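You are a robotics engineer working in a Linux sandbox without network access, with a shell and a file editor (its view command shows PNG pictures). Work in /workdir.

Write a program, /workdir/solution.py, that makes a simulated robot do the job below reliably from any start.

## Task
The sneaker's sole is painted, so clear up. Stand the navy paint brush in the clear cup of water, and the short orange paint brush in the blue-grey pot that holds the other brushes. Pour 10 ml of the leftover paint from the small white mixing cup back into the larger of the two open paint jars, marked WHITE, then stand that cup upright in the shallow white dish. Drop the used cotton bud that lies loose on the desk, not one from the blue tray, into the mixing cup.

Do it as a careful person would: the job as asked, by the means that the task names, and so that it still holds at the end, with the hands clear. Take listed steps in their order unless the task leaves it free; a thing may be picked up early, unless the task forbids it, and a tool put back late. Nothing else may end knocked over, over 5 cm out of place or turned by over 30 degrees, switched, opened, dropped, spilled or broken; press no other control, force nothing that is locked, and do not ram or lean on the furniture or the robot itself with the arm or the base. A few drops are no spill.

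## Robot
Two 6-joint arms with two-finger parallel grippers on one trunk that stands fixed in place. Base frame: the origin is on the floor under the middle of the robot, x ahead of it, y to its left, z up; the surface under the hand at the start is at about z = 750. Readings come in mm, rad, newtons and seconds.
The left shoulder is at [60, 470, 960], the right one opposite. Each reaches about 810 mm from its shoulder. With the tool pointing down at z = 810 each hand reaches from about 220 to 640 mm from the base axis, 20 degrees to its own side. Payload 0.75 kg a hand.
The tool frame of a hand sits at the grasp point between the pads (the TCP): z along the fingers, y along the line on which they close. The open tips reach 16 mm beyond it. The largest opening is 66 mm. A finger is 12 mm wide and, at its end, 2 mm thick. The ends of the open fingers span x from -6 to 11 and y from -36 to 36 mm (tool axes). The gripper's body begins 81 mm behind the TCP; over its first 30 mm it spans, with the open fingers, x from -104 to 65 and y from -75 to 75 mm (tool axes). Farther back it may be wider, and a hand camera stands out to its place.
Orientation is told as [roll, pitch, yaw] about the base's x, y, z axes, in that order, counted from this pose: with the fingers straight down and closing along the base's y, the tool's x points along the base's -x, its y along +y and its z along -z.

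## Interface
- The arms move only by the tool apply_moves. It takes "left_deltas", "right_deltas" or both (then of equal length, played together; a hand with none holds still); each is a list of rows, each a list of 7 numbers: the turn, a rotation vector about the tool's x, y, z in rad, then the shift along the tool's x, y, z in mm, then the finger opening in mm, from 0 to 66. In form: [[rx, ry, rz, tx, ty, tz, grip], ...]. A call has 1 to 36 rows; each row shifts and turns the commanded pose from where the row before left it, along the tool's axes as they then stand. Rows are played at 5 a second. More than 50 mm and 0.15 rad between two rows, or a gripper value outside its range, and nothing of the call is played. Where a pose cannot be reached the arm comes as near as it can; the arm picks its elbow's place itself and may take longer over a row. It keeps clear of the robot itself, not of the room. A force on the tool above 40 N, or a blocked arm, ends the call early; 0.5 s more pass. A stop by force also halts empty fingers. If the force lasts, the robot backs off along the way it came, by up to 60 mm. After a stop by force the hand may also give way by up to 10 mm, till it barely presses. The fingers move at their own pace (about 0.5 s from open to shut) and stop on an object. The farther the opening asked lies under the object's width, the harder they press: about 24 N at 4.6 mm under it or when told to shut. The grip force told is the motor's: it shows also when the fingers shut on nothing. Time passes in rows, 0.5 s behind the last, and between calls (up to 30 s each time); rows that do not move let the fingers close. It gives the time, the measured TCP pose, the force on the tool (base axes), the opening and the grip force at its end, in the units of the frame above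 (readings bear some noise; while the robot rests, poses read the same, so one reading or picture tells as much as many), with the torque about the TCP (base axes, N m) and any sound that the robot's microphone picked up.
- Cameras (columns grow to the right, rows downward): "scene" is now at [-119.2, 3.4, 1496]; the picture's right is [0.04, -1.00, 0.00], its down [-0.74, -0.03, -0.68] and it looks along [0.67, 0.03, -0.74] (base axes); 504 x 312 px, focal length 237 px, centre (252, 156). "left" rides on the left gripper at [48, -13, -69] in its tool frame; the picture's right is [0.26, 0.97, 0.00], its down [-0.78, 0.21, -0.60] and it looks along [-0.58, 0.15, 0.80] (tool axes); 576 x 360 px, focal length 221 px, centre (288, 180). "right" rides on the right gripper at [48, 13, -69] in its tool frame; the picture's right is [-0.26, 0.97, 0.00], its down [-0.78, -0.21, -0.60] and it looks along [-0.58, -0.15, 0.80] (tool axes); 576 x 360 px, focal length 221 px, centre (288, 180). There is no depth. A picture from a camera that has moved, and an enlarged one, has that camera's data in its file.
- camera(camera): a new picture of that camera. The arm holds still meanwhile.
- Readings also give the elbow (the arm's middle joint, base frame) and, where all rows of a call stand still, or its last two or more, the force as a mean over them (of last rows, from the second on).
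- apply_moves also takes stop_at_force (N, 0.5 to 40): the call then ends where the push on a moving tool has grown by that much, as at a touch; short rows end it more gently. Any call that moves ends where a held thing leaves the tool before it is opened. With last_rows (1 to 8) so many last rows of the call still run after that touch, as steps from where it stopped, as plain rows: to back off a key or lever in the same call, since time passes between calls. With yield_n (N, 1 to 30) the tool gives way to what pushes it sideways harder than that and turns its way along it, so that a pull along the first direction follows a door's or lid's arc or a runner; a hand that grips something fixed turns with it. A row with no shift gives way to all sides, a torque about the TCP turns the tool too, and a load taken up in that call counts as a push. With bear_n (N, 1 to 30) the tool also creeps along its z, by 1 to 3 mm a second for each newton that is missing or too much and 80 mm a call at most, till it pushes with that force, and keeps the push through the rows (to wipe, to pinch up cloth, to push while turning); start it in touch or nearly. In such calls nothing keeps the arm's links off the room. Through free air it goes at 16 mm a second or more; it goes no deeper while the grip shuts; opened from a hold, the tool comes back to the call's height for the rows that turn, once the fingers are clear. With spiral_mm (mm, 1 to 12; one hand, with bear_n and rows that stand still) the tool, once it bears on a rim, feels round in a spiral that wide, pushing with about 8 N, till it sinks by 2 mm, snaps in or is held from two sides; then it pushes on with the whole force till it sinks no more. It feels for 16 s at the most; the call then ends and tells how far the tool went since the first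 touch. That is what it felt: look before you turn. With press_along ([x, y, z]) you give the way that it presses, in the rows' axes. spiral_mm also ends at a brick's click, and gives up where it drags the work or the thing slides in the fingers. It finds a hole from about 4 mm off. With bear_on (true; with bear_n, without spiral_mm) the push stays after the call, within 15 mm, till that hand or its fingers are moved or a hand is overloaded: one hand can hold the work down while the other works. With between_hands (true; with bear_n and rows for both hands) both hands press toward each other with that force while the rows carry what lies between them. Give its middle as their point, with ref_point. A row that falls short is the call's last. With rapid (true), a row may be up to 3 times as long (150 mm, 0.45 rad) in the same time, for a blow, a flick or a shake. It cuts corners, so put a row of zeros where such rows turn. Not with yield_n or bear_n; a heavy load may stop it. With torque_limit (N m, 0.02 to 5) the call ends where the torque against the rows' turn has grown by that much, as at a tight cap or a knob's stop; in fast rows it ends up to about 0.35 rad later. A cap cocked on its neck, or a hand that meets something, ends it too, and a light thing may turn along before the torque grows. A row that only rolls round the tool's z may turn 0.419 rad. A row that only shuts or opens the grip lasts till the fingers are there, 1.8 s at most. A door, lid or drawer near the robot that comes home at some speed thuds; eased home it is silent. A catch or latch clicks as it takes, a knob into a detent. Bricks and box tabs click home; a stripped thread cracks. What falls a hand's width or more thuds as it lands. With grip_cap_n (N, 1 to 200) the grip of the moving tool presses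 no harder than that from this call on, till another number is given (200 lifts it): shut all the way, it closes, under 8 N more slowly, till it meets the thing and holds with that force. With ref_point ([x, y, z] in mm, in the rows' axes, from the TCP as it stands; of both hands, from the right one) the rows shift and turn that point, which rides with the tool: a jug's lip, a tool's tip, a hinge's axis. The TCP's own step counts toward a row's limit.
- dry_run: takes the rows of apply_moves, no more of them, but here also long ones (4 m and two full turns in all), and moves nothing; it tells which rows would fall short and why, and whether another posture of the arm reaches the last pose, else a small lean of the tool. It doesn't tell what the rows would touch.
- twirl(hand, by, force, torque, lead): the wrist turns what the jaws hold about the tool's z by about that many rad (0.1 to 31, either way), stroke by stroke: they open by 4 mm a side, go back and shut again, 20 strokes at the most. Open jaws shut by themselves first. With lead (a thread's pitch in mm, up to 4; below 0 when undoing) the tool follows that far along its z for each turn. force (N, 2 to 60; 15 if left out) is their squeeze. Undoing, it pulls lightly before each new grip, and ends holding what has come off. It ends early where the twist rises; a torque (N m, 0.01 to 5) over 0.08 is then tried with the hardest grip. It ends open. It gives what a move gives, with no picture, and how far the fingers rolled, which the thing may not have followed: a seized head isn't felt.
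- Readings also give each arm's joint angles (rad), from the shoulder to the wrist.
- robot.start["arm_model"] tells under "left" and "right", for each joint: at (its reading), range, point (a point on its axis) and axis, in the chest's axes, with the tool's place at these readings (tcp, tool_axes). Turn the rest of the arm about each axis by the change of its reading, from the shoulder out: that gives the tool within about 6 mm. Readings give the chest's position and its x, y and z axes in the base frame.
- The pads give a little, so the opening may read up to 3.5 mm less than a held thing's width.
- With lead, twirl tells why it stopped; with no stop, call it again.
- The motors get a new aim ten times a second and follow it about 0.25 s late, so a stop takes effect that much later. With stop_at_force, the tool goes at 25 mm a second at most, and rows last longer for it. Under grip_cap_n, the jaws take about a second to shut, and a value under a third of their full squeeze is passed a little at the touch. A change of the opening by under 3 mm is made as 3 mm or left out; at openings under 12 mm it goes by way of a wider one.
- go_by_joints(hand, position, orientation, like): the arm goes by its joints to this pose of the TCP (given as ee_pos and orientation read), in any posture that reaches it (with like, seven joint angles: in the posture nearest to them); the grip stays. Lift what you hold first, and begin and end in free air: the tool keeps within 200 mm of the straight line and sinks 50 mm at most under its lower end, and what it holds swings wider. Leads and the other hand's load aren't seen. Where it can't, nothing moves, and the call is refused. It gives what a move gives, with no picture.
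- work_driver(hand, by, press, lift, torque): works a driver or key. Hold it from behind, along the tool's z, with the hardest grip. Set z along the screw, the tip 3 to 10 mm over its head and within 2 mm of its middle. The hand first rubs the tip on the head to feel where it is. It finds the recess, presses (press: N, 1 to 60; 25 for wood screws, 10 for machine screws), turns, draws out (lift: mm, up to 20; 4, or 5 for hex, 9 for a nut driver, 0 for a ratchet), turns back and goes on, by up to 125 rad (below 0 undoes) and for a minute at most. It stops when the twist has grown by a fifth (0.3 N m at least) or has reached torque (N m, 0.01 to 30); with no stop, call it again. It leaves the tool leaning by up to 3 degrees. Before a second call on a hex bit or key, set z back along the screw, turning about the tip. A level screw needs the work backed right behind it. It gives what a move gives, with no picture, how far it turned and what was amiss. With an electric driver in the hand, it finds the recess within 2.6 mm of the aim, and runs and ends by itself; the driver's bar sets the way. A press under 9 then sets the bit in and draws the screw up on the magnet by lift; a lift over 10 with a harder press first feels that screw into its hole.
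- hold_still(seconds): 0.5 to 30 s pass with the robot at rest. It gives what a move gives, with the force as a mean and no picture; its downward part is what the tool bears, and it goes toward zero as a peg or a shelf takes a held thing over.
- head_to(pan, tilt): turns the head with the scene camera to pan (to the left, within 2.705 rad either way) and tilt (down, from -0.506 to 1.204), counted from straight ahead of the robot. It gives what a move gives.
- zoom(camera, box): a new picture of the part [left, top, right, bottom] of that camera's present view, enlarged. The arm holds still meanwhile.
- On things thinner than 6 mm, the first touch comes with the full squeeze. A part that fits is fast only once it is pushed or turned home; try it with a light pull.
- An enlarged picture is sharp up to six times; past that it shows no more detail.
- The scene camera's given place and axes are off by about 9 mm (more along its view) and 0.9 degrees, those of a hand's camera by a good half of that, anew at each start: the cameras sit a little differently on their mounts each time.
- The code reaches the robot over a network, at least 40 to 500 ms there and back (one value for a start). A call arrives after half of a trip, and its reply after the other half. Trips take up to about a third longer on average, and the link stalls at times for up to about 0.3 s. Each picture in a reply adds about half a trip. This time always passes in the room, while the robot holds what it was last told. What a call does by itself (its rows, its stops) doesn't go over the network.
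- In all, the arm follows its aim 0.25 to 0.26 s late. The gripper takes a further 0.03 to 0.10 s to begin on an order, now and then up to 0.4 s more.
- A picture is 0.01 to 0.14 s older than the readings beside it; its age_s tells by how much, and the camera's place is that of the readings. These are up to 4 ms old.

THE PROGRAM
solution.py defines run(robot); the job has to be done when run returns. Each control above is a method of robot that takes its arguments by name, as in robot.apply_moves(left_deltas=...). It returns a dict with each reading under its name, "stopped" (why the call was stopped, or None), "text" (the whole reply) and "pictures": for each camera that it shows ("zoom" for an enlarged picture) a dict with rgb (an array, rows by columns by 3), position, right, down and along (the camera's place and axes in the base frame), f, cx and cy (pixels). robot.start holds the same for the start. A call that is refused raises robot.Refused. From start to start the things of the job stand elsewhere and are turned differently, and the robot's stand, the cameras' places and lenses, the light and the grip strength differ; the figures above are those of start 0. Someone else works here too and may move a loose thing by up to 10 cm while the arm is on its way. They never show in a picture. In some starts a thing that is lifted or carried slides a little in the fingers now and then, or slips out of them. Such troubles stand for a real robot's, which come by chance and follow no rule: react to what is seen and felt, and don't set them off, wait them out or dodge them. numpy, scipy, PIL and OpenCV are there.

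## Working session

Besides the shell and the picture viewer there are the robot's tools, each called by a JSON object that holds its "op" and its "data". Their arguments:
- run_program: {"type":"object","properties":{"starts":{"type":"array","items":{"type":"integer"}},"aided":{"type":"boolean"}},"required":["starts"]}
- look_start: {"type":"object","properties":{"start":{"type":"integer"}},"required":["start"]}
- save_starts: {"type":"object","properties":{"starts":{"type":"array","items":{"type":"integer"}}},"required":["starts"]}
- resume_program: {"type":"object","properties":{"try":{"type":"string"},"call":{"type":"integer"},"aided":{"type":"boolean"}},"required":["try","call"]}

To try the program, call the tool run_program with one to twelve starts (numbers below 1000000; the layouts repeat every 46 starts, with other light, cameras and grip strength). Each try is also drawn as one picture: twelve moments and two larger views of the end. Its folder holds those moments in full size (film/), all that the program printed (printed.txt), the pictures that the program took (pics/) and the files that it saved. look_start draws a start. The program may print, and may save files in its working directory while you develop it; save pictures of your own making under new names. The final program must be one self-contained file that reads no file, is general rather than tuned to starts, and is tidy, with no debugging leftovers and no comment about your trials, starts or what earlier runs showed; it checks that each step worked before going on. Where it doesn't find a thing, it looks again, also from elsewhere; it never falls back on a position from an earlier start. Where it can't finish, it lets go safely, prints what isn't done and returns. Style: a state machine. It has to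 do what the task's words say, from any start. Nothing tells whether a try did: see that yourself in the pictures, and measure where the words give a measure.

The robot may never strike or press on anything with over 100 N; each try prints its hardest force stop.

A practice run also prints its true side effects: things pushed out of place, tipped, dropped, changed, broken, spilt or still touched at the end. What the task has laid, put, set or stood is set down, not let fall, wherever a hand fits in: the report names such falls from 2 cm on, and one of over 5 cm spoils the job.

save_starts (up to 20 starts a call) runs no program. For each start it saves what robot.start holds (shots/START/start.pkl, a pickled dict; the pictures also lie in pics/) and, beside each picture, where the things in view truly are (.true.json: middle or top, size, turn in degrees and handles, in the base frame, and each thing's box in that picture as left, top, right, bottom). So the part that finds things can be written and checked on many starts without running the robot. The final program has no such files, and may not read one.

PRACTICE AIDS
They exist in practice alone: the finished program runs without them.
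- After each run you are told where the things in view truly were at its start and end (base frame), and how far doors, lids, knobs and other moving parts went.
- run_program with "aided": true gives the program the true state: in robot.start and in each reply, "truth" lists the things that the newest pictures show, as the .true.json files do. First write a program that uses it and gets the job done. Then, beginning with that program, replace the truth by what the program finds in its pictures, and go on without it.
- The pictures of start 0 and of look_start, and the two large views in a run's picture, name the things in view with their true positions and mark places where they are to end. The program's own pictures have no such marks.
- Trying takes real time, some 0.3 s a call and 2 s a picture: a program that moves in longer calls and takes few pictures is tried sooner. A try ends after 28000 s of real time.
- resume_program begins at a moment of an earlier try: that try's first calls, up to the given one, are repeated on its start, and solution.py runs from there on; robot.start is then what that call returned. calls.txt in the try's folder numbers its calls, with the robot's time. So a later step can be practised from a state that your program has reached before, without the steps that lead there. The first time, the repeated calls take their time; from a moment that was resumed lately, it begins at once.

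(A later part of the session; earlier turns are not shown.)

```bash
cd /workdir && cat src/e_rig.py src/f_plan.py
```

```text
# ---------------------------------------------------------------------------- seeing and moving among the things

PARKED = {hand: frame(tool_axes(0), [300, 470 * side, 1050]) for hand, side in SIDE.items()}
NO_LOAD = np.zeros((0, 4))
PLATFORM = np.array([[182 - 1e5, 0, 1e5, 0, 832]])   # the slab that the arms stand on, as a huge cylinder


def hand_balls(hand, opening):
    """Balls (x, y, z, radius) that cover a gripper in its tool frame; the first four are the fingers' ends."""
    half, side = opening / 2, SIDE[hand]
    fingers = [(2, way * (half + y), z, r) for y, z, r in ((1, 11, 6), (3, 0, 8), (7, -17, 13), (12, -40, 19),
                                                           (14, -65, 22)) for way in (1, -1)]
    rail = [(x, y, -92, 15) for x in (-12, 12) for y in (-61, -41, 41, 61)]
    body = [(0, 15, -103, 30), (0, -15, -103, 30), (50, -13 * side, -75, 15), (38, -13 * side, -100, 20),
            (-86, 0, -116, 34), (-50, 0, -118, 27), (0, 0, -135, 42), (0, 0, -170, 38)]
    return np.array(fingers + rail + body, float)


def rod(start, end, radius):
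    """A row of balls."""
    points = np.linspace(start, end, int(np.linalg.norm(np.subtract(end, start)) / 14) + 2)
    return np.column_stack([points, np.full(len(points), radius)])


ANY_BRUSHES = np.vstack([rod(30 * way + 100 * UP, 72 * way + 170 * UP, 12) for way in heading(COMPASS[::2])])


def body(thing, pose):
    """Balls that cover a stick or the mixing cup."""
    if isinstance(thing, Stick):
        return rod(*place(pose, thing.axis([-thing.length / 2, thing.length / 2])), 4)
    return rod(*place(pose, [22 * UP, 30 * UP]), thing.girth)


def hull(thing):
    """Corners of a convex body round a thing, in its own frame."""
    if isinstance(thing, Stick):
        return thing.axis([-thing.length / 2, thing.length / 2]).repeat(2, 0) + np.outer([1, -1, 1, -1], [0, thing.thick / 2, 0])
    return np.vstack([thing.girth * heading(COMPASS) + thing.height * UP, 0.8 * thing.girth * heading(COMPASS)])


def clutter_columns(view):
    """Upright cylinders (x, y, radius, foot, top) wherever the picture allows for something that stands."""
    tint = cv2.GaussianBlur(view.log, (0, 0), 1.5) - view.desk_colour(WORK_AREA)
    cloth = tint[..., 2] - tint[..., 1] > 0.35
    solid = ((np.ptp(tint, axis=2) > 0.3) | (tint.max(2) < -0.85)) & ~cloth
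    solid = cv2.morphologyEx(solid.astype(np.uint8), cv2.MORPH_CLOSE, np.ones((3, 3)))
    solid = cv2.morphologyEx(solid, cv2.MORPH_OPEN, cv2.getStructuringElement(cv2.MORPH_ELLIPSE, (15, 15)))
    heights = np.arange(8, 110, 10)
    grids = [Grid([492, 0], DESK + height, (253, 640), 12) for height in heights]
    filled = np.array([view.flatten(solid, grid)[0] > 0 for grid in grids])
    counts = np.maximum(np.cumprod(filled, 0).sum(0), (np.cumprod(filled[2:], 0).sum(0) + 2) * filled[2] * filled[3])
    rows, columns = np.nonzero(counts)
    return np.column_stack([grids[0].point(rows, columns)[:, :2], np.full((len(rows), 2), [8, DESK]),
                            DESK + heights[counts[rows, columns] - 1] + 2])


class Rig:
    """The robot, with what it knows of its own errors and of the desk."""

    def __init__(self, robot):
        self.robot = robot
        self.arms = {hand: Arm(robot, hand) for hand in SIDE}
        self.survey = Survey()
        self.clutter = np.zeros((0, 5))
        self.standing = {POT: ANY_BRUSHES}   # vessel: balls round what stands in it, from its foot
        self.held = {}                       # hand: a thing and its pose in the tool frame
        self.shunned = []                    # tool poses at which something went wrong
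        self.wide = None

    # -------- where things are

    def tool(self, hand):
        return forward(hand, self.arms[hand].q + self.survey.offsets(hand))

    def joints(self, hand, pose):
        """The readings at which the tool truly has this pose."""
        return inverse(hand, pose) - self.survey.offsets(hand)

    def load(self, hand):
        return body(*self.held[hand]) if hand in self.held else NO_LOAD

    def holds_cup(self, hand):
        return hand in self.held and self.held[hand][0] is CUP

    def obstacles(self, ignore=()):
        """Upright cylinders round everything on the desk."""
        parts = [PLATFORM, self.clutter]
        for thing in self.survey.marks:
            if thing in ignore:
                continue
            spot = self.survey.spot(thing)
            if isinstance(thing, Round):
                parts.append([[*spot[:2], thing.girth, DESK, DESK + thing.height]])
                balls = self.standing.get(thing, NO_LOAD) + np.r_[spot, 0]
            else:
                balls = body(thing, lying_at(self.survey.state(thing)))
            parts.append(np.column_stack([balls[:, [0, 1, 3]], balls[:, 2] - balls[:, 3], balls[:, 2] + balls[:, 3]]))
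        return np.vstack(parts)

    def balls(self, hand, q, opening):
        """Balls round the hand and the forearm at these readings."""
        tool, _, points = chain(hand, q + self.survey.offsets(hand))
        own = hand_balls(hand, opening)
        forearm = np.column_stack([np.linspace(points[3], points[2], 5), np.full(5, 42)])
        return tool, np.vstack([np.column_stack([place(tool, own[:, :3]), own[:, 3]]), forearm])

    def clearance(self, hand, q, obstacles, opening=None, load=NO_LOAD):
        """Least distance of the arm and its load from the obstacles and, but for the fingers, from the desk."""
        tool, balls = self.balls(hand, q, self.arms[hand].grip if opening is None else opening)
        above_desk = (balls[10:, 2] - balls[10:, 3]).min() - DESK
        balls = np.vstack([balls, np.column_stack([place(tool, load[:, :3]), load[:, 3]])])
        return min(above_desk, distance_to(balls, obstacles))

    def crowding(self, hand, path, obstacles, opening, load=NO_LOAD):
        """A cost for how near the arm comes to the obstacles; infinite if too near."""
        least = np.inf
        for q in path:
            least = min(least, self.clearance(hand, q, obstacles, opening, load))
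            if least < 3:
                return np.inf
        return 5 * max(0, 1 - least / 28) ** 2

    def easiest(self, hand, costs, poses, surcharge):
        """Cost and index of the best of some options, each a row of tool poses; (inf, None) if none will do.

        To an option's own cost come those for nearing the joints' ends or a shunned pose, and
        `surcharge(index, joints)`.
        """
        paths = self.joints(hand, poses)
        room = joint_room(paths).min(1)
        costs = costs + 2 * np.clip(1 - room / 0.35, 0, 1) ** 2
        for pose in self.shunned:
            apart = np.linalg.norm(poses[..., :3, :] - pose[:3], axis=-2) @ [1.5, 1.5, 1.5, 1 / 100]
            costs += 5 * np.clip(1 - apart.min(1) / 2, 0, 1)
        costs[(room < 0.02) | (np.abs(np.diff(paths, axis=1)).max((1, 2), initial=0) > 1.5)] = np.inf
        best, patience = (np.inf, None), 200
        for index in np.argsort(costs):
            if costs[index] >= best[0] or patience == 0:
                break
            total = costs[index] + surcharge(index, paths[index])
            patience -= best[1] is not None
            if total < best[0]:
                best = (total, index)
        return best

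    # -------- moving

    def straight(self, hand, start, end):
        distance, angle = gap(start, end)
        shares = np.linspace(0, 1, int(max(distance / 15, angle / 0.08)) + 2)
        return [self.joints(hand, pose) for pose in between(start, end, shares)]

    def swing(self, hand, start, end, level):
        """Joint paths between two poses; a `level` one only turns the tool about the vertical."""
        first, last = self.joints(hand, start), self.joints(hand, end)
        shares = np.linspace(0, 1, int(np.abs(last - first).max() / 0.07) + 2)
        if not level:
            return [[first + share * (last - first) for share in shares]]
        turn = rotvec(end[:3, :3] @ start[:3, :3].T)[2]
        paths = []
        for yaw in (turn, turn - 2 * np.pi * np.sign(turn)):
            shares = np.linspace(0, 1, int(max(abs(yaw) / 0.08, gap(start, end)[0] / 15)) + 2)
            unturned = between(start, frame(rot_z(-yaw) @ end[:3, :3], end[:3, 3]), shares)
            paths.append([self.joints(hand, frame(rot_z(share * yaw) @ pose[:3, :3], pose[:3, 3]))
                          for share, pose in zip(shares, unturned)])
        return paths

    def raised(self, hand, pose, height):
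        """The pose lifted to that height, and drawn toward the shoulder as far as the reach demands."""
        inward = unit((shoulder(hand) - pose[:3, 3]) * [1, 1, 0])
        for back in range(0, 240, 15):
            lifted = shifted(pose, UP * max(height - pose[2, 3], 0) + inward * back)
            if self.joints(hand, lifted)[2] > JOINT_LOW[2]:
                return lifted
        return pose

    def route(self, hand, goal, level=False):
        """The lowest joint path to the goal that keeps well clear of everything."""
        start, obstacles, load = self.tool(hand), self.obstacles(), self.load(hand)

        def room(q):
            tool = forward(hand, q + self.survey.offsets(hand))
            lowest = min([place(tool, TIP * [0, 0, 1])[2], *(place(tool, load[:, :3])[:, 2] - load[:, 3])])
            return min(self.clearance(hand, q, obstacles, load=load), lowest - DESK)

        ends = [(pose, room(self.joints(hand, pose))) for pose in (start, goal)]
        least = min(0.0, *(joint_room(self.joints(hand, pose)) for pose, _ in ends)) - 0.05
        best = (-np.inf, None)
        for height in (0, 850, 890, 930, 970, 1010, 1060, 1120):
            up, over = (self.raised(hand, pose, height) if height else pose for pose in (start, goal))
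            for middle in self.swing(hand, up, over, level):
                path = self.straight(hand, start, up)[:-1] + middle + self.straight(hand, over, goal)[1:]
                if joint_room(np.array(path)).min() < least or np.abs(np.diff(path, axis=0)).max() > 0.45:
                    continue
                spare = np.inf
                for q in path:   # near a tight end the path may be as tight as that end
                    spot = forward(hand, q + self.survey.offsets(hand))[:3, 3]
                    wanted = min(30, *(there - 3 + 0.15 * np.linalg.norm(spot - pose[:3, 3]) for pose, there in ends))
                    spare = min(spare, (room(q) - wanted) / max(wanted, 12))
                if spare >= 0:
                    return path
                best = max(best, (spare, path), key=lambda option: option[0])
        if best[0] < -0.75:
            self.shunned.append(goal)
            raise Trouble(f"no clear way for the {hand} arm")
        return best[1]

    def travel(self, hand, goal, within=None):
        """Moves round what is in the way, with the other arm parked and a held cup kept upright."""
        self.park(next(other for other in SIDE if other != hand))
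        self.drive(hand, goal, within)

    def drive(self, hand, goal, within=None):
        arm, level = self.arms[hand], self.holds_cup(hand)
        path = self.route(hand, goal, level)
        arm.follow(paced(hand, path, 16 if level else 32))
        if within:
            arm.settle(path[-1], within)

    def slide(self, hand, goal, step=12, within=None):
        """Moves in a straight line."""
        arm, path = self.arms[hand], self.straight(hand, self.tool(hand), goal)
        arm.follow(paced(hand, path, step))
        if within:
            arm.settle(path[-1], within)

    def is_parked(self, hand):
        return gap(self.arms[hand].pose, PARKED[hand])[0] < 60

    def park(self, hand):
        if self.is_parked(hand):
            return
        goal = forward(hand, inverse(hand, PARKED[hand]) + self.survey.offsets(hand))
        if self.holds_cup(hand):
            self.drive(hand, frame(self.held[hand][1][:3, :3].T, goal[:3, 3]))
        else:
            self.drive(hand, goal)
            self.arms[hand].go_afresh(PARKED[hand])

    # -------- looking

    def enlarged(self, camera, view, points, most=6.0):
        """A new picture of the part of `view` that holds these points."""
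        pixels, size = view.project(points)[0], np.array(view.rgb.shape[1::-1], float)
        half = size / 2 * np.clip((np.ptp(pixels, axis=0) / size).max(), 1 / most, 1)
        middle = np.clip((pixels.min(0) + pixels.max(0)) / 2, half, size - half)
        box = np.round(np.r_[middle - half, middle + half], 1).tolist()
        return View(self.robot.zoom(camera=camera, box=box)["pictures"]["zoom"])

    def head_view(self, area, height=60):
        """The head's picture of an area up to that height, pieced together from enlarged ones."""
        wide = self.wide
        pixels, size = wide.project(area.corners(height))[0], np.array(wide.rgb.shape[1::-1])
        low, high = np.maximum(pixels.min(0), 0), np.minimum(pixels.max(0), size)
        tile = size / np.clip(round(900 / wide.f), 3, 5)
        counts = np.ceil((high - low) / tile - 0.1).clip(1).astype(int)
        origin = np.clip((low + high - counts * tile) / 2, 0, np.maximum(size - counts * tile, 0)).round()
        tiles = [[self.robot.zoom(camera="scene", box=np.r_[origin + tile * [i, j], origin + tile * [i + 1, j + 1]]
                                  .round(1).tolist())["pictures"]["zoom"] for i in range(counts[0])]
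                 for j in range(counts[1])]
        view = View({**tiles[0][0], "rgb": np.vstack([np.hstack([tile["rgb"] for tile in row]) for row in tiles])})
        shot = self.survey.new_shot("head", view.pose)
        view.pose = self.survey.camera(shot)[0]
        for hand, arm in self.arms.items():
            for *middle, radius in self.balls(hand, arm.q, arm.grip)[1]:
                pixel, depth = view.project(middle)
                cv2.circle(view.clear, pixel.clip(-2e4, 2e4).astype(int).tolist(), int(view.f * (radius + 7) / depth), 0, -1)
        return shot, view

    def hiding(self, hand, q, points):
        """The share of these points that the arm hides from the head."""
        balls, eye = self.balls(hand, q, 0)[1], self.wide.pose[:3, 3]
        return (np.linalg.norm(np.cross(unit(points - eye)[:, None], balls[:, :3] - eye), axis=2) < balls[:, 3] + 7).any(1).mean()

    def picture(self, hand):
        """The arm's readings at rest and the picture of its camera."""
        self.arms[hand].rest()
        return self.arms[hand].q, View(self.robot.camera(camera=hand)["pictures"][hand])

    def mask_fingers(self, hand, view, opening):
        own = view.posed(self.survey.mount(hand))
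        for side in (1, -1):
            own.hide(finger_corners(opening, side), 1.5)

    def look(self, hand, target=None, detail=None, most=3.0):
        """Looks with a hand's camera, also closer at the points `detail`; the `target` has to show clearly."""
        q, view = self.picture(hand)
        shot = self.survey.new_shot(hand, q)
        view.pose = self.survey.camera(shot)[0]
< truncated 59 characters >nlarged(hand, view, detail, most)]
        for view in views:
            self.mask_fingers(hand, view, self.arms[hand].width)
            if hand in self.held:
                thing, hold = self.held[hand]
                view.posed(self.survey.mount(hand)).hide(place(hold, hull(thing)), 2)
        seen = self.survey.absorb(shot, views, self.survey.landmarks(), 7.0, target)
        if target and not seen[target].clear:
            raise Trouble(f"the {target.name} does not show where it was")
        return views

    def close_up(self, hand, vessel, most=3.0):
        """Looks at a vessel; gives the whole picture and an enlarged one."""
        return self.look(hand, vessel, self.survey.spot(vessel) + hull(vessel) * [1.3, 1.3, 1.1], most)

    def viewpoint(self, hand, spot, turn, tilt, distance):
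        """A free pose from which the camera has this spot just above the fingertips, as near as can be
        to the one asked for; `turn` counts from the arm's own direction."""
        turns, tilts, extras = combinations(np.arange(-120, 121, 15) * DEG, np.arange(-30, 46, 5) * DEG, range(0, 200, 15))
        sight = unit(np.array([-0.28, 0.075 * SIDE[hand], 1.0]))
        poses = frame(tool_axes(bearing(spot - shoulder(hand)) + turns, tilts), spot,
                      camera_mount(hand)[:3, 3] + np.outer(distance + extras, sight))
        obstacles, load = self.obstacles(), self.load(hand)
        costs = np.abs(turns - turn) + 2 * np.abs(tilts - tilt) + extras / 60
        index = self.easiest(hand, costs, poses[:, None],
                             lambda _, path: 4 * self.crowding(hand, path, obstacles, OPEN, load))[1]
        if index is None:
            raise Trouble(f"the {hand} arm has no view of {spot.round()}")
        return poses[index]

    def calibrate(self, hand, spot):
        """Finds an arm's errors from pictures of the things round this spot."""
        pictures = []
        for views in (((0, 0, 300), (70, -15, 290), (0, -30, 280), (-70, -10, 290)), ((35, 10, 360), (-35, -20, 360))):
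            for turn, tilt, distance in views:
                self.travel(hand, self.viewpoint(hand, spot, turn * DEG, tilt * DEG, distance))
                pictures.append(self.picture(hand))
            self.survey.take_tips(hand, [view for _, view in pictures])
            self.survey.solve()
            for _, view in pictures:
                self.mask_fingers(hand, view, OPEN)
            for first in range(len(pictures)):
                trial, matches = copy.deepcopy(self.survey), []
                for count, (q, view) in enumerate(pictures[first:] + pictures[:first]):
                    shot = trial.new_shot(hand, q)
                    view.pose = trial.camera(shot)[0]
                    trial.align(shot, view, (9, 4, 2.5)[min(count, 2)] * DEG)
                    matches += [seen.clear for seen in trial.absorb(shot, [view], trial.landmarks()).values()
                                if seen.shown > 0.5]
                if sum(matches) >= max(9, 0.7 * len(matches)):
                    self.survey = trial
                    return
        raise Trouble(f"the {hand} camera's pictures do not fit the head's")


def distance_to(balls, cylinders):
    low, high = (balls[:, :2] - balls[:, 3:]).min(0) - 50, (balls[:, :2] + balls[:, 3:]).max(0) + 50
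    near = cylinders[((cylinders[:, :2] + cylinders[:, 2:3] > low) & (cylinders[:, :2] - cylinders[:, 2:3] < high)).all(1)]
    if not len(near):
        return 50.0
    x, y, z, radius = balls.T[:, :, None]
    beside = np.hypot(x - near[:, 0], y - near[:, 1]) - near[:, 2]
    above = np.maximum(z - near[:, 4], near[:, 3] - z)
    outside = np.hypot(np.maximum(beside, 0), np.maximum(above, 0)) + np.minimum(np.maximum(beside, above), 0)
    return min(50.0, (outside - radius).min())


# ---------------------------------------------------------------------------- planning

@dataclass(frozen=True)
class Chore:
    """A thing and the vessel that it goes into."""
    words: str
    thing: object
    vessel: Round
    ends: tuple = (1,)     # the end of a stick that may go down: 1 its head, -1 its tail
    grips: tuple = ()      # from that end to where the fingers take it, the best first
    hover: float = 0.0     # from that end to the vessel's floor as they let go
    lean: float = 0.0


CHORES = [
    Chore("stand the navy brush in the cup of water", NAVY, GLASS, (1,), (135,), 4, 24 * DEG),
    Chore("stand the orange brush in the brush pot", ORANGE, POT, (-1,), (113,), 7, 16 * DEG),
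    Chore("pour 10 ml of paint back and stand the mixing cup in the dish", CUP, DISH),
    Chore("drop the cotton bud into the mixing cup", BUD, CUP_IN_DISH, (1, -1), (47, 58), 20, 20 * DEG),
]
AJAR = 24.0        # the opening round a stick
APPROACH = 45.0    # the height above a grasp from which the thing gets a last look
READY = 35 * DEG   # a tilt of the cup at which no paint runs out


@dataclass
class Grasp:
    hand: str
    tool: np.ndarray    # where the fingers close, in the frame of the lying thing
    hold: np.ndarray    # the thing's pose in the tool frame from then on
    end: int
    opening: float


def stick_grasps(chore):
    """Costs, tool poses, holds, lower ends and openings of the grasps with the fingertips on the desk.

    The fingers point to the stick's lower end or, turned `about`, away from it.  As they close they
    turn it by `skew`, though tilted ones may then ride up on it; `bank` tips the hand sideways.
    """
    skews = np.arange(-70, 71, 10) if chore.thing is BUD else np.array([-15, 0, 15])
    end, grip, about, tilt, skew, bank = combinations(
        chore.ends, chore.grips, (0, 180), np.r_[-30:41:10, 45, 50], skews, (-10, 0, 10))
    costs = np.abs(np.abs(tilt) - 15) / 40 + (skew / 35) ** 2 + (bank / 10) ** 2 + about / 360 \
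        + (np.abs(tilt) > 10) * np.maximum(np.abs(skew) - 15, 0) / 1.5 + 3 * (tilt > 45) + (grip - chore.grips[0]) / 6
    yaw, tilt, skew, bank = (180 * (end < 0) + about) * DEG, tilt * DEG, skew * DEG, bank * DEG
    spot = np.outer(end * (chore.thing.length / 2 - grip), AHEAD)
    toe = np.outer(1.4 + 6.9 * np.sign(tilt), AHEAD) + TIP[2] * UP
    tools = frame(rot_z(yaw + skew) @ rot(np.outer(bank, AHEAD)) @ tool_axes(0, tilt), spot, toe)
    return costs, tools, np.linalg.inv(frame(tool_axes(yaw, tilt), spot, toe)), end, AJAR + 10 * np.abs(np.tan(skew))


def cup_grasps():
    """The same for the cup, taken on both sides of its rim; in a hold its x is where the fingers point."""
    tilt, yaw, end, opening = combinations(np.array([28, 36, 44, 52]) * DEG, COMPASS, [1], [OPEN])
    return (((tilt / DEG - 32) / 20) ** 2, frame(tool_axes(yaw, tilt), CUP.height * UP),
            np.linalg.inv(frame(tool_axes(0, tilt), CUP.height * UP)), end, opening)


def leaning(thing, end, foot, azimuth, lean, roll=0.0):
    """The pose(s) of a stick that stands on one end at `foot`, its top toward `azimuth`."""
    return frame(rot_z(azimuth) @ rot_y(lean) @ rot_z(roll) @ rot_y(end * np.pi / 2), foot,
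                 thing.axis(end * thing.length / 2))


def tipped(vessel, spot, yaw, tilt, back=0.0):
    """The pose(s) of the cup with its lip just over a vessel, or `back` from it, tilted toward `yaw`."""
    above = np.clip(25 * np.tan(np.clip(85 * DEG - tilt, 0, 1.4)) + 8, 12, 56)
    lip = spot + np.multiply.outer(vessel.height + above, UP) - (3 + back) * heading(yaw)
    return frame(rot_z(yaw) @ rot_y(tilt), lip, [CUP.radius, 0, CUP.height])


def upright(cup):
    """The pose(s) of a tilted cup when set upright about its rim."""
    return frame(rot_z(bearing(cup[..., :3, 1]) - np.pi / 2), cup[..., :3, 3] + CUP.height * cup[..., :3, 2], CUP.height * UP)


class Planner:
    """Chooses grasps and the poses in which to deliver a thing; each choice comes with its cost."""

    def __init__(self, rig):
        self.rig = rig
        self.reserved = NO_LOAD   # balls where an arm will have to be for the bud

    def reserve(self, chore):
        grasp = min((self.grasp(hand, chore, False, False) for hand in SIDE), key=lambda plan: plan[0])[1]
        if grasp:
            tool = lying_at(self.rig.survey.state(chore.thing)) @ grasp.tool
            self.reserved = np.vstack([self.rig.balls(grasp.hand, self.rig.joints(grasp.hand, shifted(tool, up * UP)), OPEN)[1]
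                                       for up in (0, APPROACH)])

    def grasp(self, hand, chore, whole, pouring):
        """The easiest grasp; for the `whole` chore if so told, else just to pick the thing up."""
        rig, thing, onward = self.rig, chore.thing, {}
        costs, tools, holds, ends, openings = stick_grasps(chore) if isinstance(thing, Stick) else cup_grasps()
        poses, obstacles = lying_at(rig.survey.state(thing)) @ tools, rig.obstacles([thing])

        def surcharge(index, path):
            cost = max(rig.crowding(hand, path[:1], obstacles, openings[index]),
                       rig.crowding(hand, path[1:], obstacles, OPEN))
            key = tuple(ends[index] * holds[index, :3, 0].round(2) + 0.0)
            if whole and cost < np.inf and key not in onward:
                if isinstance(thing, Stick):
                    onward[key] = self.insertion(hand, chore, holds[index], ends[index])[0]
                else:
                    onward[key] = self.setting(hand, holds[index])[0] + (pouring and self.pour(hand, holds[index])[0])
            return cost + onward.get(key, 0)

        cost, index = rig.easiest(hand, costs, np.stack([poses, shifted(poses, APPROACH * UP)], 1), surcharge)
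        return cost, None if index is None else Grasp(hand, tools[index], holds[index], ends[index], openings[index])

    def insertion(self, hand, chore, hold, end):
        """Tool poses with a stick's lower end just over the vessel, and just over its floor."""
        rig, vessel = self.rig, chore.vessel
        (floor, narrow), (rim, wide) = vessel.bore[0], vessel.bore[-1]
        spot, others = rig.survey.spot(vessel), rig.standing.get(vessel, NO_LOAD)
        azimuth, lean, aside = combinations(COMPASS, chore.lean + np.array([-12, -6, 0, 6]) * DEG,
                                            (0, -20, 20) if len(others) else (0,))
        slope = np.tan(lean)[:, None]
        rising = heading(azimuth) * slope + UP
        foot = floor * UP + aside[:, None] * heading(azimuth + np.pi / 2) \
            - heading(azimuth) * (slope * (rim - floor) - wide + narrow) / 2
        shaft = foot + np.linspace(0, 1.5 * (rim - floor), 16)[:, None, None] * rising
        free = (vessel.inner_radius(shaft[:11, :, 2]) - np.linalg.norm(shaft[:11, :, :2], axis=2)).min(0)
        for *middle, radius in others:
            free = np.minimum(free, np.linalg.norm(shaft - middle, axis=2).min(0) - radius)
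        costs = np.where(free > 6, np.abs(lean - chore.lean) / (15 * DEG) + 3 * np.clip(1 - free / 14, 0, 1), np.inf)
        if chore.thing is NAVY:   # its long handle is not to hang over later work
            handle = spot + np.array([45, 85])[:, None, None] * heading(azimuth) + np.array([110, 170])[:, None, None] * UP
            for thing in {POT, CUP, JAR, BUD} & set(rig.survey.marks):
                costs += 6 * np.clip(1 - np.linalg.norm((rig.survey.spot(thing) - handle[1])[:, :2], axis=1) / 200, 0, 1) ** 2
            apart = np.linalg.norm(handle[:, :, None] - self.reserved[:, :3], axis=3) - self.reserved[:, 3]
            costs += 10 * np.clip(1 - apart.min((0, 2), initial=50) / 50, 0, 1.2) ** 2
        way, roll = combinations(np.flatnonzero(costs < np.inf), COMPASS)
        low = leaning(chore.thing, end, spot + (foot + chore.hover * rising)[way], azimuth[way], lean[way], roll) \
            @ np.linalg.inv(hold)
        poses = np.stack([shifted(low, (rim + 25 - floor - chore.hover) * rising[way]), low], 1)
        obstacles, opening = rig.obstacles([chore.thing]), spot + vessel.outline()[0]

        lower_part = place(hold, chore.thing.axis(end * (chore.thing.length / 2 - np.linspace(0, 0.8 * chore.grips[0], 8))))

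        def surcharge(index, path):
            watched = np.vstack([opening[::4], place(poses[index, 0], lower_part)])
            return rig.crowding(hand, path[::-1], obstacles, AJAR + 8) + 6 * rig.hiding(hand, path[0], watched)

        cost, index = rig.easiest(hand, costs[way] + 1.5 * (1 + low[:, 2, 2]), poses, surcharge)
        return cost, None if index is None else poses[index]

    def facing(self, hand, hold, vessel, working):
        """How the cup gets to a vessel most easily: the direction, and the pose from which it has a last look.

        `working` holds the cup's poses at the vessel, each for all directions.
        """
        rig, spot = self.rig, self.rig.survey.spot(vessel)
        around, others = rig.obstacles([CUP, DISH] if vessel is DISH else [CUP]), rig.obstacles([CUP, vessel])
        way, higher = combinations(range(len(COMPASS)), (0.0, 30.0, 60.0))
        ready = tipped(vessel, spot + np.outer(higher, UP), COMPASS[way], READY, 42 + vessel.radius + 1.2 * higher[:, None])
        cups = np.stack([upright(ready), ready, *(poses[way] for poses in working)], 1)

        def surcharge(_, path):
            return max(rig.crowding(hand, path, around, 52), rig.crowding(hand, path, others, 52, body(CUP, hold)))

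        cost, index = rig.easiest(hand, higher / 40, cups @ np.linalg.inv(hold), surcharge)
        return cost, None if index is None else (COMPASS[way[index]], ready[index])

    def pour(self, hand, hold):
        spot = self.rig.survey.spot(JAR)
        return self.facing(hand, hold, JAR, [tipped(JAR, spot, COMPASS, tilt) for tilt in (READY, 60 * DEG, 82 * DEG)])

    def setting(self, hand, hold):
        spot = self.rig.survey.spot(DISH)
        return self.facing(hand, hold, DISH, [frame(rot_z(COMPASS), spot + up * UP) for up in (50, DISH.bore[0][0])])

    def laying(self, grasp, chore, hold):
        """Where on the desk to lay a thing down, handy for the arm that is nearer to its vessel."""
        rig, thing, hand = self.rig, chore.thing, grasp.hand
        goal = rig.survey.spot(chore.vessel)
        base = min(map(shoulder, SIDE), key=lambda point: np.linalg.norm(point - goal))
        states = np.column_stack(combinations(np.arange(290, 450, 30), np.arange(-350, 351, 35), COMPASS))
        lying = lying_at(states)
        outward = (lying[:, :3, 3] - base) * [1, 1, 0]
        costs = 3 * (1 - grasp.end * (unit(outward) * lying[:, :3, 0]).sum(1)) * isinstance(thing, Stick) \
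            + np.abs(np.linalg.norm(outward, axis=1) - 470) / 50
        obstacles, low = rig.obstacles([thing]), lying @ np.linalg.inv(hold)

        def surcharge(index, path):
            room = distance_to(body(thing, lying[index]), obstacles)
            return np.inf if room < 15 else (50 - room) / 8 + rig.crowding(hand, path, obstacles, grasp.opening)

        cost, index = rig.easiest(hand, costs, np.stack([shifted(low, APPROACH * UP), low], 1), surcharge)
        return cost, None if index is None else states[index]
```

```bash
cd /workdir && cat src/g_gauge.py; cat dev/j1.py dev/off.py dev/sub.py; cat mk py
```

```text
# ---------------------------------------------------------------------------- close measurements

def contour(thing, eye):
    """Points on the edges that a stick or the cup shows to an eye, and the edges' directions; all in its own frame."""
    if isinstance(thing, Stick):
        along = np.linspace(thing.tail + 1, thing.neck - 1, 50)
        across = unit(np.cross(AHEAD, eye - thing.axis(0)))
        side, ends = across * thing.widths(along)[:, None] / 2, thing.axis([thing.tail, thing.neck]).repeat(6, 0)
        return (np.vstack([thing.axis(along) + side, thing.axis(along) - side, ends]),
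                np.repeat([AHEAD, across], [2 * len(along), len(ends)], 0))
    foot, taper = 21.1, 0.13
    graze = np.arccos((foot + taper * eye[2]) / np.hypot(*eye[:2]))
    circle, near = heading(np.arange(48) * np.pi / 24), heading(bearing(eye) + np.linspace(-0.9, 0.9, 24) * graze)
    sides = np.repeat(heading(bearing(eye) + np.array([graze, -graze])), 16, 0)
    heights = np.tile(np.linspace(3, 42, 16), 2)[:, None]
    return (np.vstack([thing.bore[-1][1] * circle + thing.height * UP, thing.girth * circle + thing.height * UP,
                       foot * near, (foot + taper * heights) * sides + heights * UP]),
            np.vstack([np.cross(UP, np.vstack([circle, circle, near])), taper * sides + UP]))


def fit_hold(views, thing, hold):
    """How clearly pictures that are posed in the tool frame show a held thing, and at which pose."""
    contours = [contour(thing, place(np.linalg.inv(hold), view.pose[:3, 3])) for view in views]
    contours = [place(hold, np.stack([own, own + 0.2 * tangents])) for own, tangents in contours]
    scale, spread = np.r_[[1.5 * DEG] * 3, 1, 1, 1], np.array([2, 4, 2, 5, 2, 5])

    def evidence(changes, fields):
        """The votes of the edges and their weights, which are less where an edge points at the camera."""
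        axes, votes, weights = rot(changes[:, :3] * scale[:3]).transpose(0, 2, 1), [], []
        for view, points, field in zip(views, contours, fields):
            (pixels, ahead), (depth, _) = view.project(points[:, None] @ axes + changes[:, None, 3:])
            seen = sample(view.clear, pixels, order=0, mode="constant") * (depth > 15)
            votes.append(edge_votes(field, pixels, ahead))
            weights.append(seen * np.minimum(1, np.linalg.norm(ahead - pixels, axis=-1) * depth / view.f / 0.17))
        return np.hstack(votes), np.hstack(weights)

    def score(changes, fields):
        votes, weights = evidence(changes, fields)
        surprise = np.log1p((changes / spread) ** 2) @ [3, 1, 3, 1, 3, 1]
        return ((votes - 0.15) * weights).mean(1) - 0.012 * surprise

    edges = [edge_field(view.log, 0.06) * view.clear for view in views]
    fields = [[blurred(field, blur) for field in edges] for blur in (3, 2, 1)]
    trials = np.column_stack(combinations(0, np.arange(-24, 25, 2), 0, np.arange(-12, 13, 3), 0, np.arange(-12, 13, 3)))
    change = best_climb(score, trials * 1.0, fields, (1.0, 0.5, 0.15), 3)[1]
    votes, weights = evidence(change[None], fields[-1])
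    return (votes * weights).sum() / (weights.sum() + 3), frame(rot(change[:3] * scale[:3]), change[3:]) @ hold


def leaning_sticks(view, desk, vessel, thing, end):
    """How clearly a picture that is posed in a vessel's frame shows sticks of this kind which lean in it
    with that end down, and the balls round each; best first."""
    (floor, narrow), (rim, wide) = vessel.bore[0], vessel.bore[-1]
    top, across, share = combinations(np.arange(0, 360, 3) * DEG, np.arange(-80, 81, 8) * DEG, (1.0, 0.6))
    feet = (floor + 2) * UP - (share * (narrow - 3))[:, None] * heading(top + across)
    ways = unit(rim * UP + (wide - thing.level) * heading(top) - feet)
    along = np.linspace(thing.tail, thing.neck, 30)
    points = feet[:, None] + (thing.length / 2 - end * along)[:, None] * ways[:, None]
    pixels, depth = view.project(points)
    scale, ahead = view.f / depth, view.project(points + ways[:, None])[0] - pixels + 1e-9
    image = cv2.GaussianBlur(view.channel(thing.colour), (0, 0), thing.thick / 8 * np.median(scale))
    side = unit(ahead)[..., ::-1] * [1, -1] * ((thing.widths(along) / 2 + 2) * scale)[..., None]
    ridge = sample(image, pixels) - np.maximum(sample(image, pixels + side), sample(image, pixels - side))
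    votes = np.tanh(ridge.clip(0) / CONTRAST.get(thing.colour, 0.15))
    votes *= HAS_COLOUR[thing.colour](*(sample(view.log[..., k], pixels) - desk[k] for k in range(3)))
    seen = view.sees(points) & (points[..., 2] > 0.55 * rim) & through_opening(view, points, rim * UP, wide - 2)
    weights = seen * np.linalg.norm(ahead, axis=-1) / scale
    scores, found = (votes * weights).sum(1) / (weights.sum(1) + 2) - 0.15 * (1 - share), []
    for index in np.argsort(-scores)[:300]:
        if all(np.linalg.norm(pixels[index, 15] - pixels[other, 15]) > 9 * scale[index, 15] for other in found):
            found.append(index)
    return [(scores[index], rod(feet[index], feet[index] + thing.length * ways[index], 5)) for index in found[:3]]


def through_opening(view, points, middle, radius):
    """Whether the camera sees these points above a round opening, or through it."""
    sight = view.pose[:3, 3] - points
    at_rim = points + sight * (middle[2] - points[..., 2:]) / sight[..., 2:]
    return (points[..., 2] > middle[2]) | (np.linalg.norm(at_rim - middle, axis=-1) < radius)


def paint_height(views, vessel):
    """How clearly pictures that are posed in a vessel's frame show where the paint meets its wall, and how high."""
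    (rim, wide), around = vessel.bore[-1], heading(np.arange(120) * 3 * DEG)
    heights, scores = np.arange(vessel.bore[0][0] - 8, rim - 3, 0.1), 0
    weights = [1.01 - unit(view.pose[:3, 3] - rim * UP)[2] ** 2 for view in views]   # from above, heights look alike
    for view, weight in zip(views, weights):
        gray = cv2.GaussianBlur(view.log.mean(2), (0, 0), 0.7)

        def brighter_inside(points):
            inner, outer = (sample(gray, view.project(points + way * around)[0]) for way in (-0.2, 0.2))
            return np.tanh((inner - outer) / 0.04) * view.sees(points)

        x, y, less = combinations(np.arange(-2, 2.1, 0.2), np.arange(-2, 2.1, 0.2), (0.1, 0.35))
        middles = np.column_stack([x, y, np.full(len(x), rim)])
        middle = middles[brighter_inside(middles[:, None] + (wide - less)[:, None, None] * around).sum(1).argmin()]
        radii = vessel.inner_radius(heights) + np.array([[-0.3], [0], [0.3]])
        points = middle + np.outer(heights - rim, UP)[:, None] + radii[..., None, None] * around
        scores += weight * (brighter_inside(points) * through_opening(view, points, middle, wide - 0.7)).mean(2).max(0)
    scores = gaussian_filter1d(scores / sum(weights), 1.5)
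    return scores.max(), heights[scores.argmax()]


LOG=open('dbg.txt','w')
def dbg(*a): print(*a,file=LOG,flush=True)
TN={'mixing cup':'mixing cup','cup in the dish':'mixing cup','white paint jar':'white paint jar','white dish':'white paint dish','cup of water':'rinsing cup','brush pot':'brush pot','navy brush':'navy paint brush','orange brush':'short orange paint brush','cotton bud':'cotton bud'}
def sn(t): return t.name.split()[-1 if t in(CUP,JAR,DISH,GLASS,POT,BUD) else 0] if t is not CUP_IN_DISH else 'cupd'
def wrap(cls,name,after=None):
    f=getattr(cls,name)
    def g(self,*a,**k):
        R=REC[0]; old=R.tag; R.tag=(old+'/' if old else '')+name+(':'+sn(JOB[0].chores[0].thing) if not old and JOB[0].chores else '')
        if not old and name!='choose': dbg('== %s t=%.0f call %d'%(R.tag,max(x.clock for x in JOB[0].rig.arms.values()),len(R.log)),*[getattr(x,'name',x) for x in a])
        try:
            o=f(self,*a,**k)
            if after: after(self,o,*a,**k)
            return o
        except Exception as e:
            if not old: dbg('   !!',repr(e)[:300])
            raise
        finally: R.tag=old
    g.__name__=name; setattr(cls,name,g)
REC=[None]; JOB=[None]
def note(**k): REC[0].log[-1][2].setdefault('note',{}).update(k)
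def snapshot(rig): S=rig.survey; return dict(marks={t.name:S.state(t).copy() for t in S.marks},held={h:(t.name,H) for h,(t,H) in rig.held.items()},tools={h:rig.tool(h) for h in SIDE},mounts={h:S.mount(h) for h in SIDE},widths={h:a.width for h,a in rig.arms.items()},standing={v.name:b for v,b in rig.standing.items()})
_abs=Survey.absorb
def absorb(S,shot,V,things,reach=4.,target=None):
    p0=S.camera(shot)[0]; s0=S.state(target).copy() if target else None; seen=_abs(S,shot,V,things,reach,target); rig=JOB[0].rig
    if 'look' in REC[0].tag.split('/')[-1:] and shot.hand!='head':
        P=[e for e in REC[0].log if e[2].get('pictures')][-len(V):]
        for e,v in zip(P,V): e[2]['note']=dict(snapshot(rig),pose=v.pose,clear=np.packbits(v.clear))
        dbg('   look',shot.hand[0],'%.0fmm'%gap(p0,V[0].pose)[0],' '.join('%s%s %.2f/%.1f'%('*'*(t is target),sn(t),s.quality,s.shown) for t,s in seen.items() if t is target or s.shown>.3 and not s.clear),'+%d'%sum(s.clear for t,s in seen.items() if t is not target),(S.state(target)-s0)[:2].round(1) if target else '')
    return seen
Survey.absorb=absorb
def a_head(rig,o,*a,**k): note(**snapshot(rig),pose=o[1].pose,mosaic=dict(rgb=o[1].rgb,f=o[1].f,centre=o[1].centre),clear=np.packbits(o[1].clear))
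def a_pic(rig,o,hand): note(**snapshot(rig),pose=rig.tool(hand)@rig.survey.mount(hand))
def a_over(job,o):
    S=job.survey; T=REC[0].truth
    dbg('   '+' '.join('%s %s'%(sn(t),(S.state(t)[:2]-(T[TN[t.name]]['centre'][:2] if T.get(TN.get(t.name)) else 0)).round().astype(int) if t in S.marks else 'MISSING') for t in job.on_desk if t not in CAPS or t not in S.marks))
_fit=fit_hold
def fit_hold(views,thing,hold):
    c,h=_fit(views,thing,hold); D=h@np.linalg.inv(hold); a=JOB[0].rig.arms[JOB[0].grasp.hand]; dbg('   hold%d %.2f'%(len(views),c),(rotvec(D[:3,:3])/DEG).round(1),D[:3,3].round(1),'width',a.width,'tilt %.1f'%(np.arccos((JOB[0].rig.tool(a.hand)@h)[2,2])/DEG) if thing is CUP else '',*([('true',(place(np.linalg.inv(JOB[0].rig.tool(a.hand)),REC[0].truth[TN[thing.name]]['centre'])-place(hold,[0,0,22.6 if thing is CUP else thing.level])).round().tolist())] if REC[0].truth else [])); return c,h
_ls=leaning_sticks
def leaning_sticks(*a):
    F=_ls(*a); dbg('   sticks',' '.join('%.2f%s'%(c,b[-1,:3].round()) for c,b in F)); return F
_ph=paint_height
def paint_height(V,ves):
    o=_ph(V,ves); dbg('   level',sn(ves),np.round(o,2),*([np.round(_ph([v],ves),2) for v in V] if len(V)>1 else [])); return o
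_fb=find_bud
def find_bud(v,a):
    F=_fb(v,a); dbg('   buds',' '.join('%.2f%s'%(c,s[:2].round()) for c,s in F)); return F
def a_watch(job,v,ves,th): s=trace(v,ves,lying_at(job.survey.state(ves)),5.); dbg('   watch %.2f/%.1f/%.1f'%(s.quality,s.shown,s.shift))
def a_choose(job,o):
    g=job.grasp
    if getattr(o,'__name__','')=='pick': dbg('   grasp',g.hand,'relay' if job.relaying else '','tilt %.0f bank %.0f skew %.0f'%(-np.degrees(np.arcsin(g.tool[2,0])),np.degrees(np.arcsin(g.tool[2,1])),np.degrees(np.arctan((g.opening-AJAR)/10))),g.end)
def toez(arm): return min(place(JOB[0].rig.tool(arm.hand),[[x,y*(arm.width/2+2),16] for x in(-5.5,8.3) for y in(-1,1)])[:,2])-DESK
def a_shut(arm,o,opening=0,**k):
    if opening==0 and k.get('grip_cap_n')!=6: dbg('   shut: width',arm.width,'force',arm.force,'toe z %.1f'%(min(place(JOB[0].rig.tool(arm.hand),[[x,y,16] for x in(-5.5,8.3) for y in(-2,2)])[:,2])-DESK))
for n in 'wake look_over calibrate search inspect_pot choose pick insert verify_stick verify_cup gauge pour stand_cup lay_down recover give_up watch'.split(): wrap(Job,n,{'look_over':a_over,'choose':a_choose,'watch':a_watch,'gauge':lambda j,o:dbg('   tilt %.1f'%(dosing_tilt(j.cup_level)/DEG))}.get(n))
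wrap(Rig,'look'); wrap(Rig,'head_view',a_head); wrap(Rig,'picture',a_pic); wrap(Arm,'set_grip',a_shut); wrap(Arm,'touch_down',lambda arm,o:dbg('   touch %.1f'%toez(arm)))
_t=Rec._t
def t2(s,o):
    job=JOB[0]
    for t in o.get('truth') or []:
        old=s.truth.get(t['name']); held=[TN[x.name] for x,_ in job.rig.held.values()] if job else []
        if old and t['name'] not in held and t['name'] in TN.values() and np.linalg.norm(np.subtract(old['centre'],t['centre']))>8 and 'clock' in o or old and 'clock' not in o and t['name'] not in held and t['name'] in TN.values() and np.linalg.norm(np.subtract(old['centre'],t['centre']))>8:
            dbg('   MOVED',len(s.log),t['name'],old['centre'],t['centre'],'t',o.get('clock'))
    _t(s,o)
Rec._t=t2
def run(robot):
    r=REC[0]=Rec(robot); job=JOB[0]=Job(r)
    try: job.run()
    finally: r.save()
# offline helpers
import sys,pickle,glob; sys.path.insert(0,'/workdir/dev')
import vz
from vz import load,pics,mont
import numpy as np, cv2
np.set_printoptions(precision=2,suppress=True,linewidth=200)
def truth(L,first=True):
    T={}
    for n,k,o in L:
        for t in o.get('truth') or []:
            if not first or t['name'] not in T: T[t['name']]=t
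    return T
def mosaic(P):
    T=[p for p in P if p['tag']=='tile'][:6]
    m=dict(T[0]); m['rgb']=np.vstack([np.hstack([p['rgb'] for p in T[j*3:j*3+3]]) for j in range(2)]); return m
def src(*names):
    g={}
    for n in names: exec(compile(open(f'/workdir/src/{n}.py').read(),f'/workdir/src/{n}.py','exec'),g)
    return g
TN={'mixing cup':'mixing cup','white paint jar':'white paint jar','white dish':'white paint dish','cup of water':'rinsing cup','brush pot':'brush pot','yellow jar':'yellow paint jar','red jar':'red paint jar','green jar':'green jar cap','navy brush':'navy paint brush','orange brush':'short orange paint brush','cotton bud':'cotton bud'}
def tstate(T,name):
    if TN[name] not in T:
        o={'yellow jar':[484,346],'red jar':[547,366],'green jar':[610,378]}.get(name)
        return None if o is None else np.r_[np.array(o)+np.array(T['brush pot']['centre'][:2])-[505,-225],0]
    t=T[TN[name]]; return np.r_[t['centre'][:2],np.radians(t['yaw']) if t['size'][0]>2*t['size'][1] else 0]
def hview(G,S,p,h,opening=66):
    v=G['View'](p); m=v.posed(S.mount(h))
    for sd in(1,-1): m.hide(G['finger_corners'](opening,sd),1.5 if h in S.tips else 6)
    return v
def readq(G,st,h):
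    from scipy.spatial.transform import Rotation
    return G['inverse'](h,G['frame'](Rotation.from_euler("xyz", st[h + "_orientation"]).as_matrix() @ G['rot_y'](np.pi),st[h+'_ee_pos']))
def draw(G,S,v,shot=None,k=1):
    im=cv2.resize(v.rgb,None,fx=k,fy=k,interpolation=cv2.INTER_CUBIC); m=cv2.resize(v.clear,None,fx=k,fy=k,interpolation=0)==0
    im[...,2][m]=im[...,2][m]//2+60
    used={tuple(s) for s,t in shot.traces} if shot else set()
    for th,sl in S.marks.items():
        uv,z=v.project(G['place'](G['lying_at'](S.x[sl]),th.outline()[0]))
        for u,d in zip(uv,z):
            if d>5 and abs(u).max()<5000: cv2.circle(im,tuple(np.round((u*k-.5)*16).astype(int)),12,(0,220,0) if tuple(sl) in used else (255,0,0),-1,cv2.LINE_AA,4)
    return im

def views(G,L,cond):
    out=[]
    for i,(n,k,o) in enumerate(L):
        N=o.get('note')
        if N and o.get('pictures') and cond(o['tag'],n,k):
            p=dict(next(iter(o['pictures'].values())))
            if 'mosaic' in N: m=N['mosaic']; p.update(rgb=m['rgb'],f=m['f'],cx=m['centre'][0],cy=m['centre'][1])
            v=G['View'](p); v.pose=N['pose']; v.note=N; v.tag=o['tag']; v.i=i; v.cam=k['camera']; v.zoom=n=='zoom'; v.truth={t['name']:t for t in o.get('truth') or []}
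            if 'clear' in N: v.clear=np.unpackbits(N['clear'])[:v.clear.size].reshape(v.clear.shape)
            out.append(v)
    return out
def lab(v,s=None,size=None):
    im=v.rgb.copy() if hasattr(v,'rgb') else v.copy()
    if size: k=min(size[0]/im.shape[1],size[1]/im.shape[0]); im=cv2.resize(im,None,fx=k,fy=k,interpolation=cv2.INTER_AREA)
    cv2.putText(im,s if s is not None else f'{v.i} {v.tag[:22]}',(4,14),0,.5,(255,0,0),1); return im
ALL=['a_geom','b_arm','c_vision','d_survey','e_rig','f_plan','g_gauge']
def sub(p,*pairs):
    s=open(p).read()
    for a,b in pairs:
        assert s.count(a)==1,(p,a,s.count(a))
        s=s.replace(a,b)
    open(p,'w').write(s)
def between(p,a,b,new):
    s=open(p).read(); i=s.index(a); j=s.index(b,i); open(p,'w').write(s[:i]+new+s[j:])
#!/bin/bash
cd /workdir; cat src/[a-h]_*.py "$@" > solution.py
#!/bin/bash
cd /workdir; PYTHONPATH=$PYTHONPATH:/workdir/dev exec python "$@"
```

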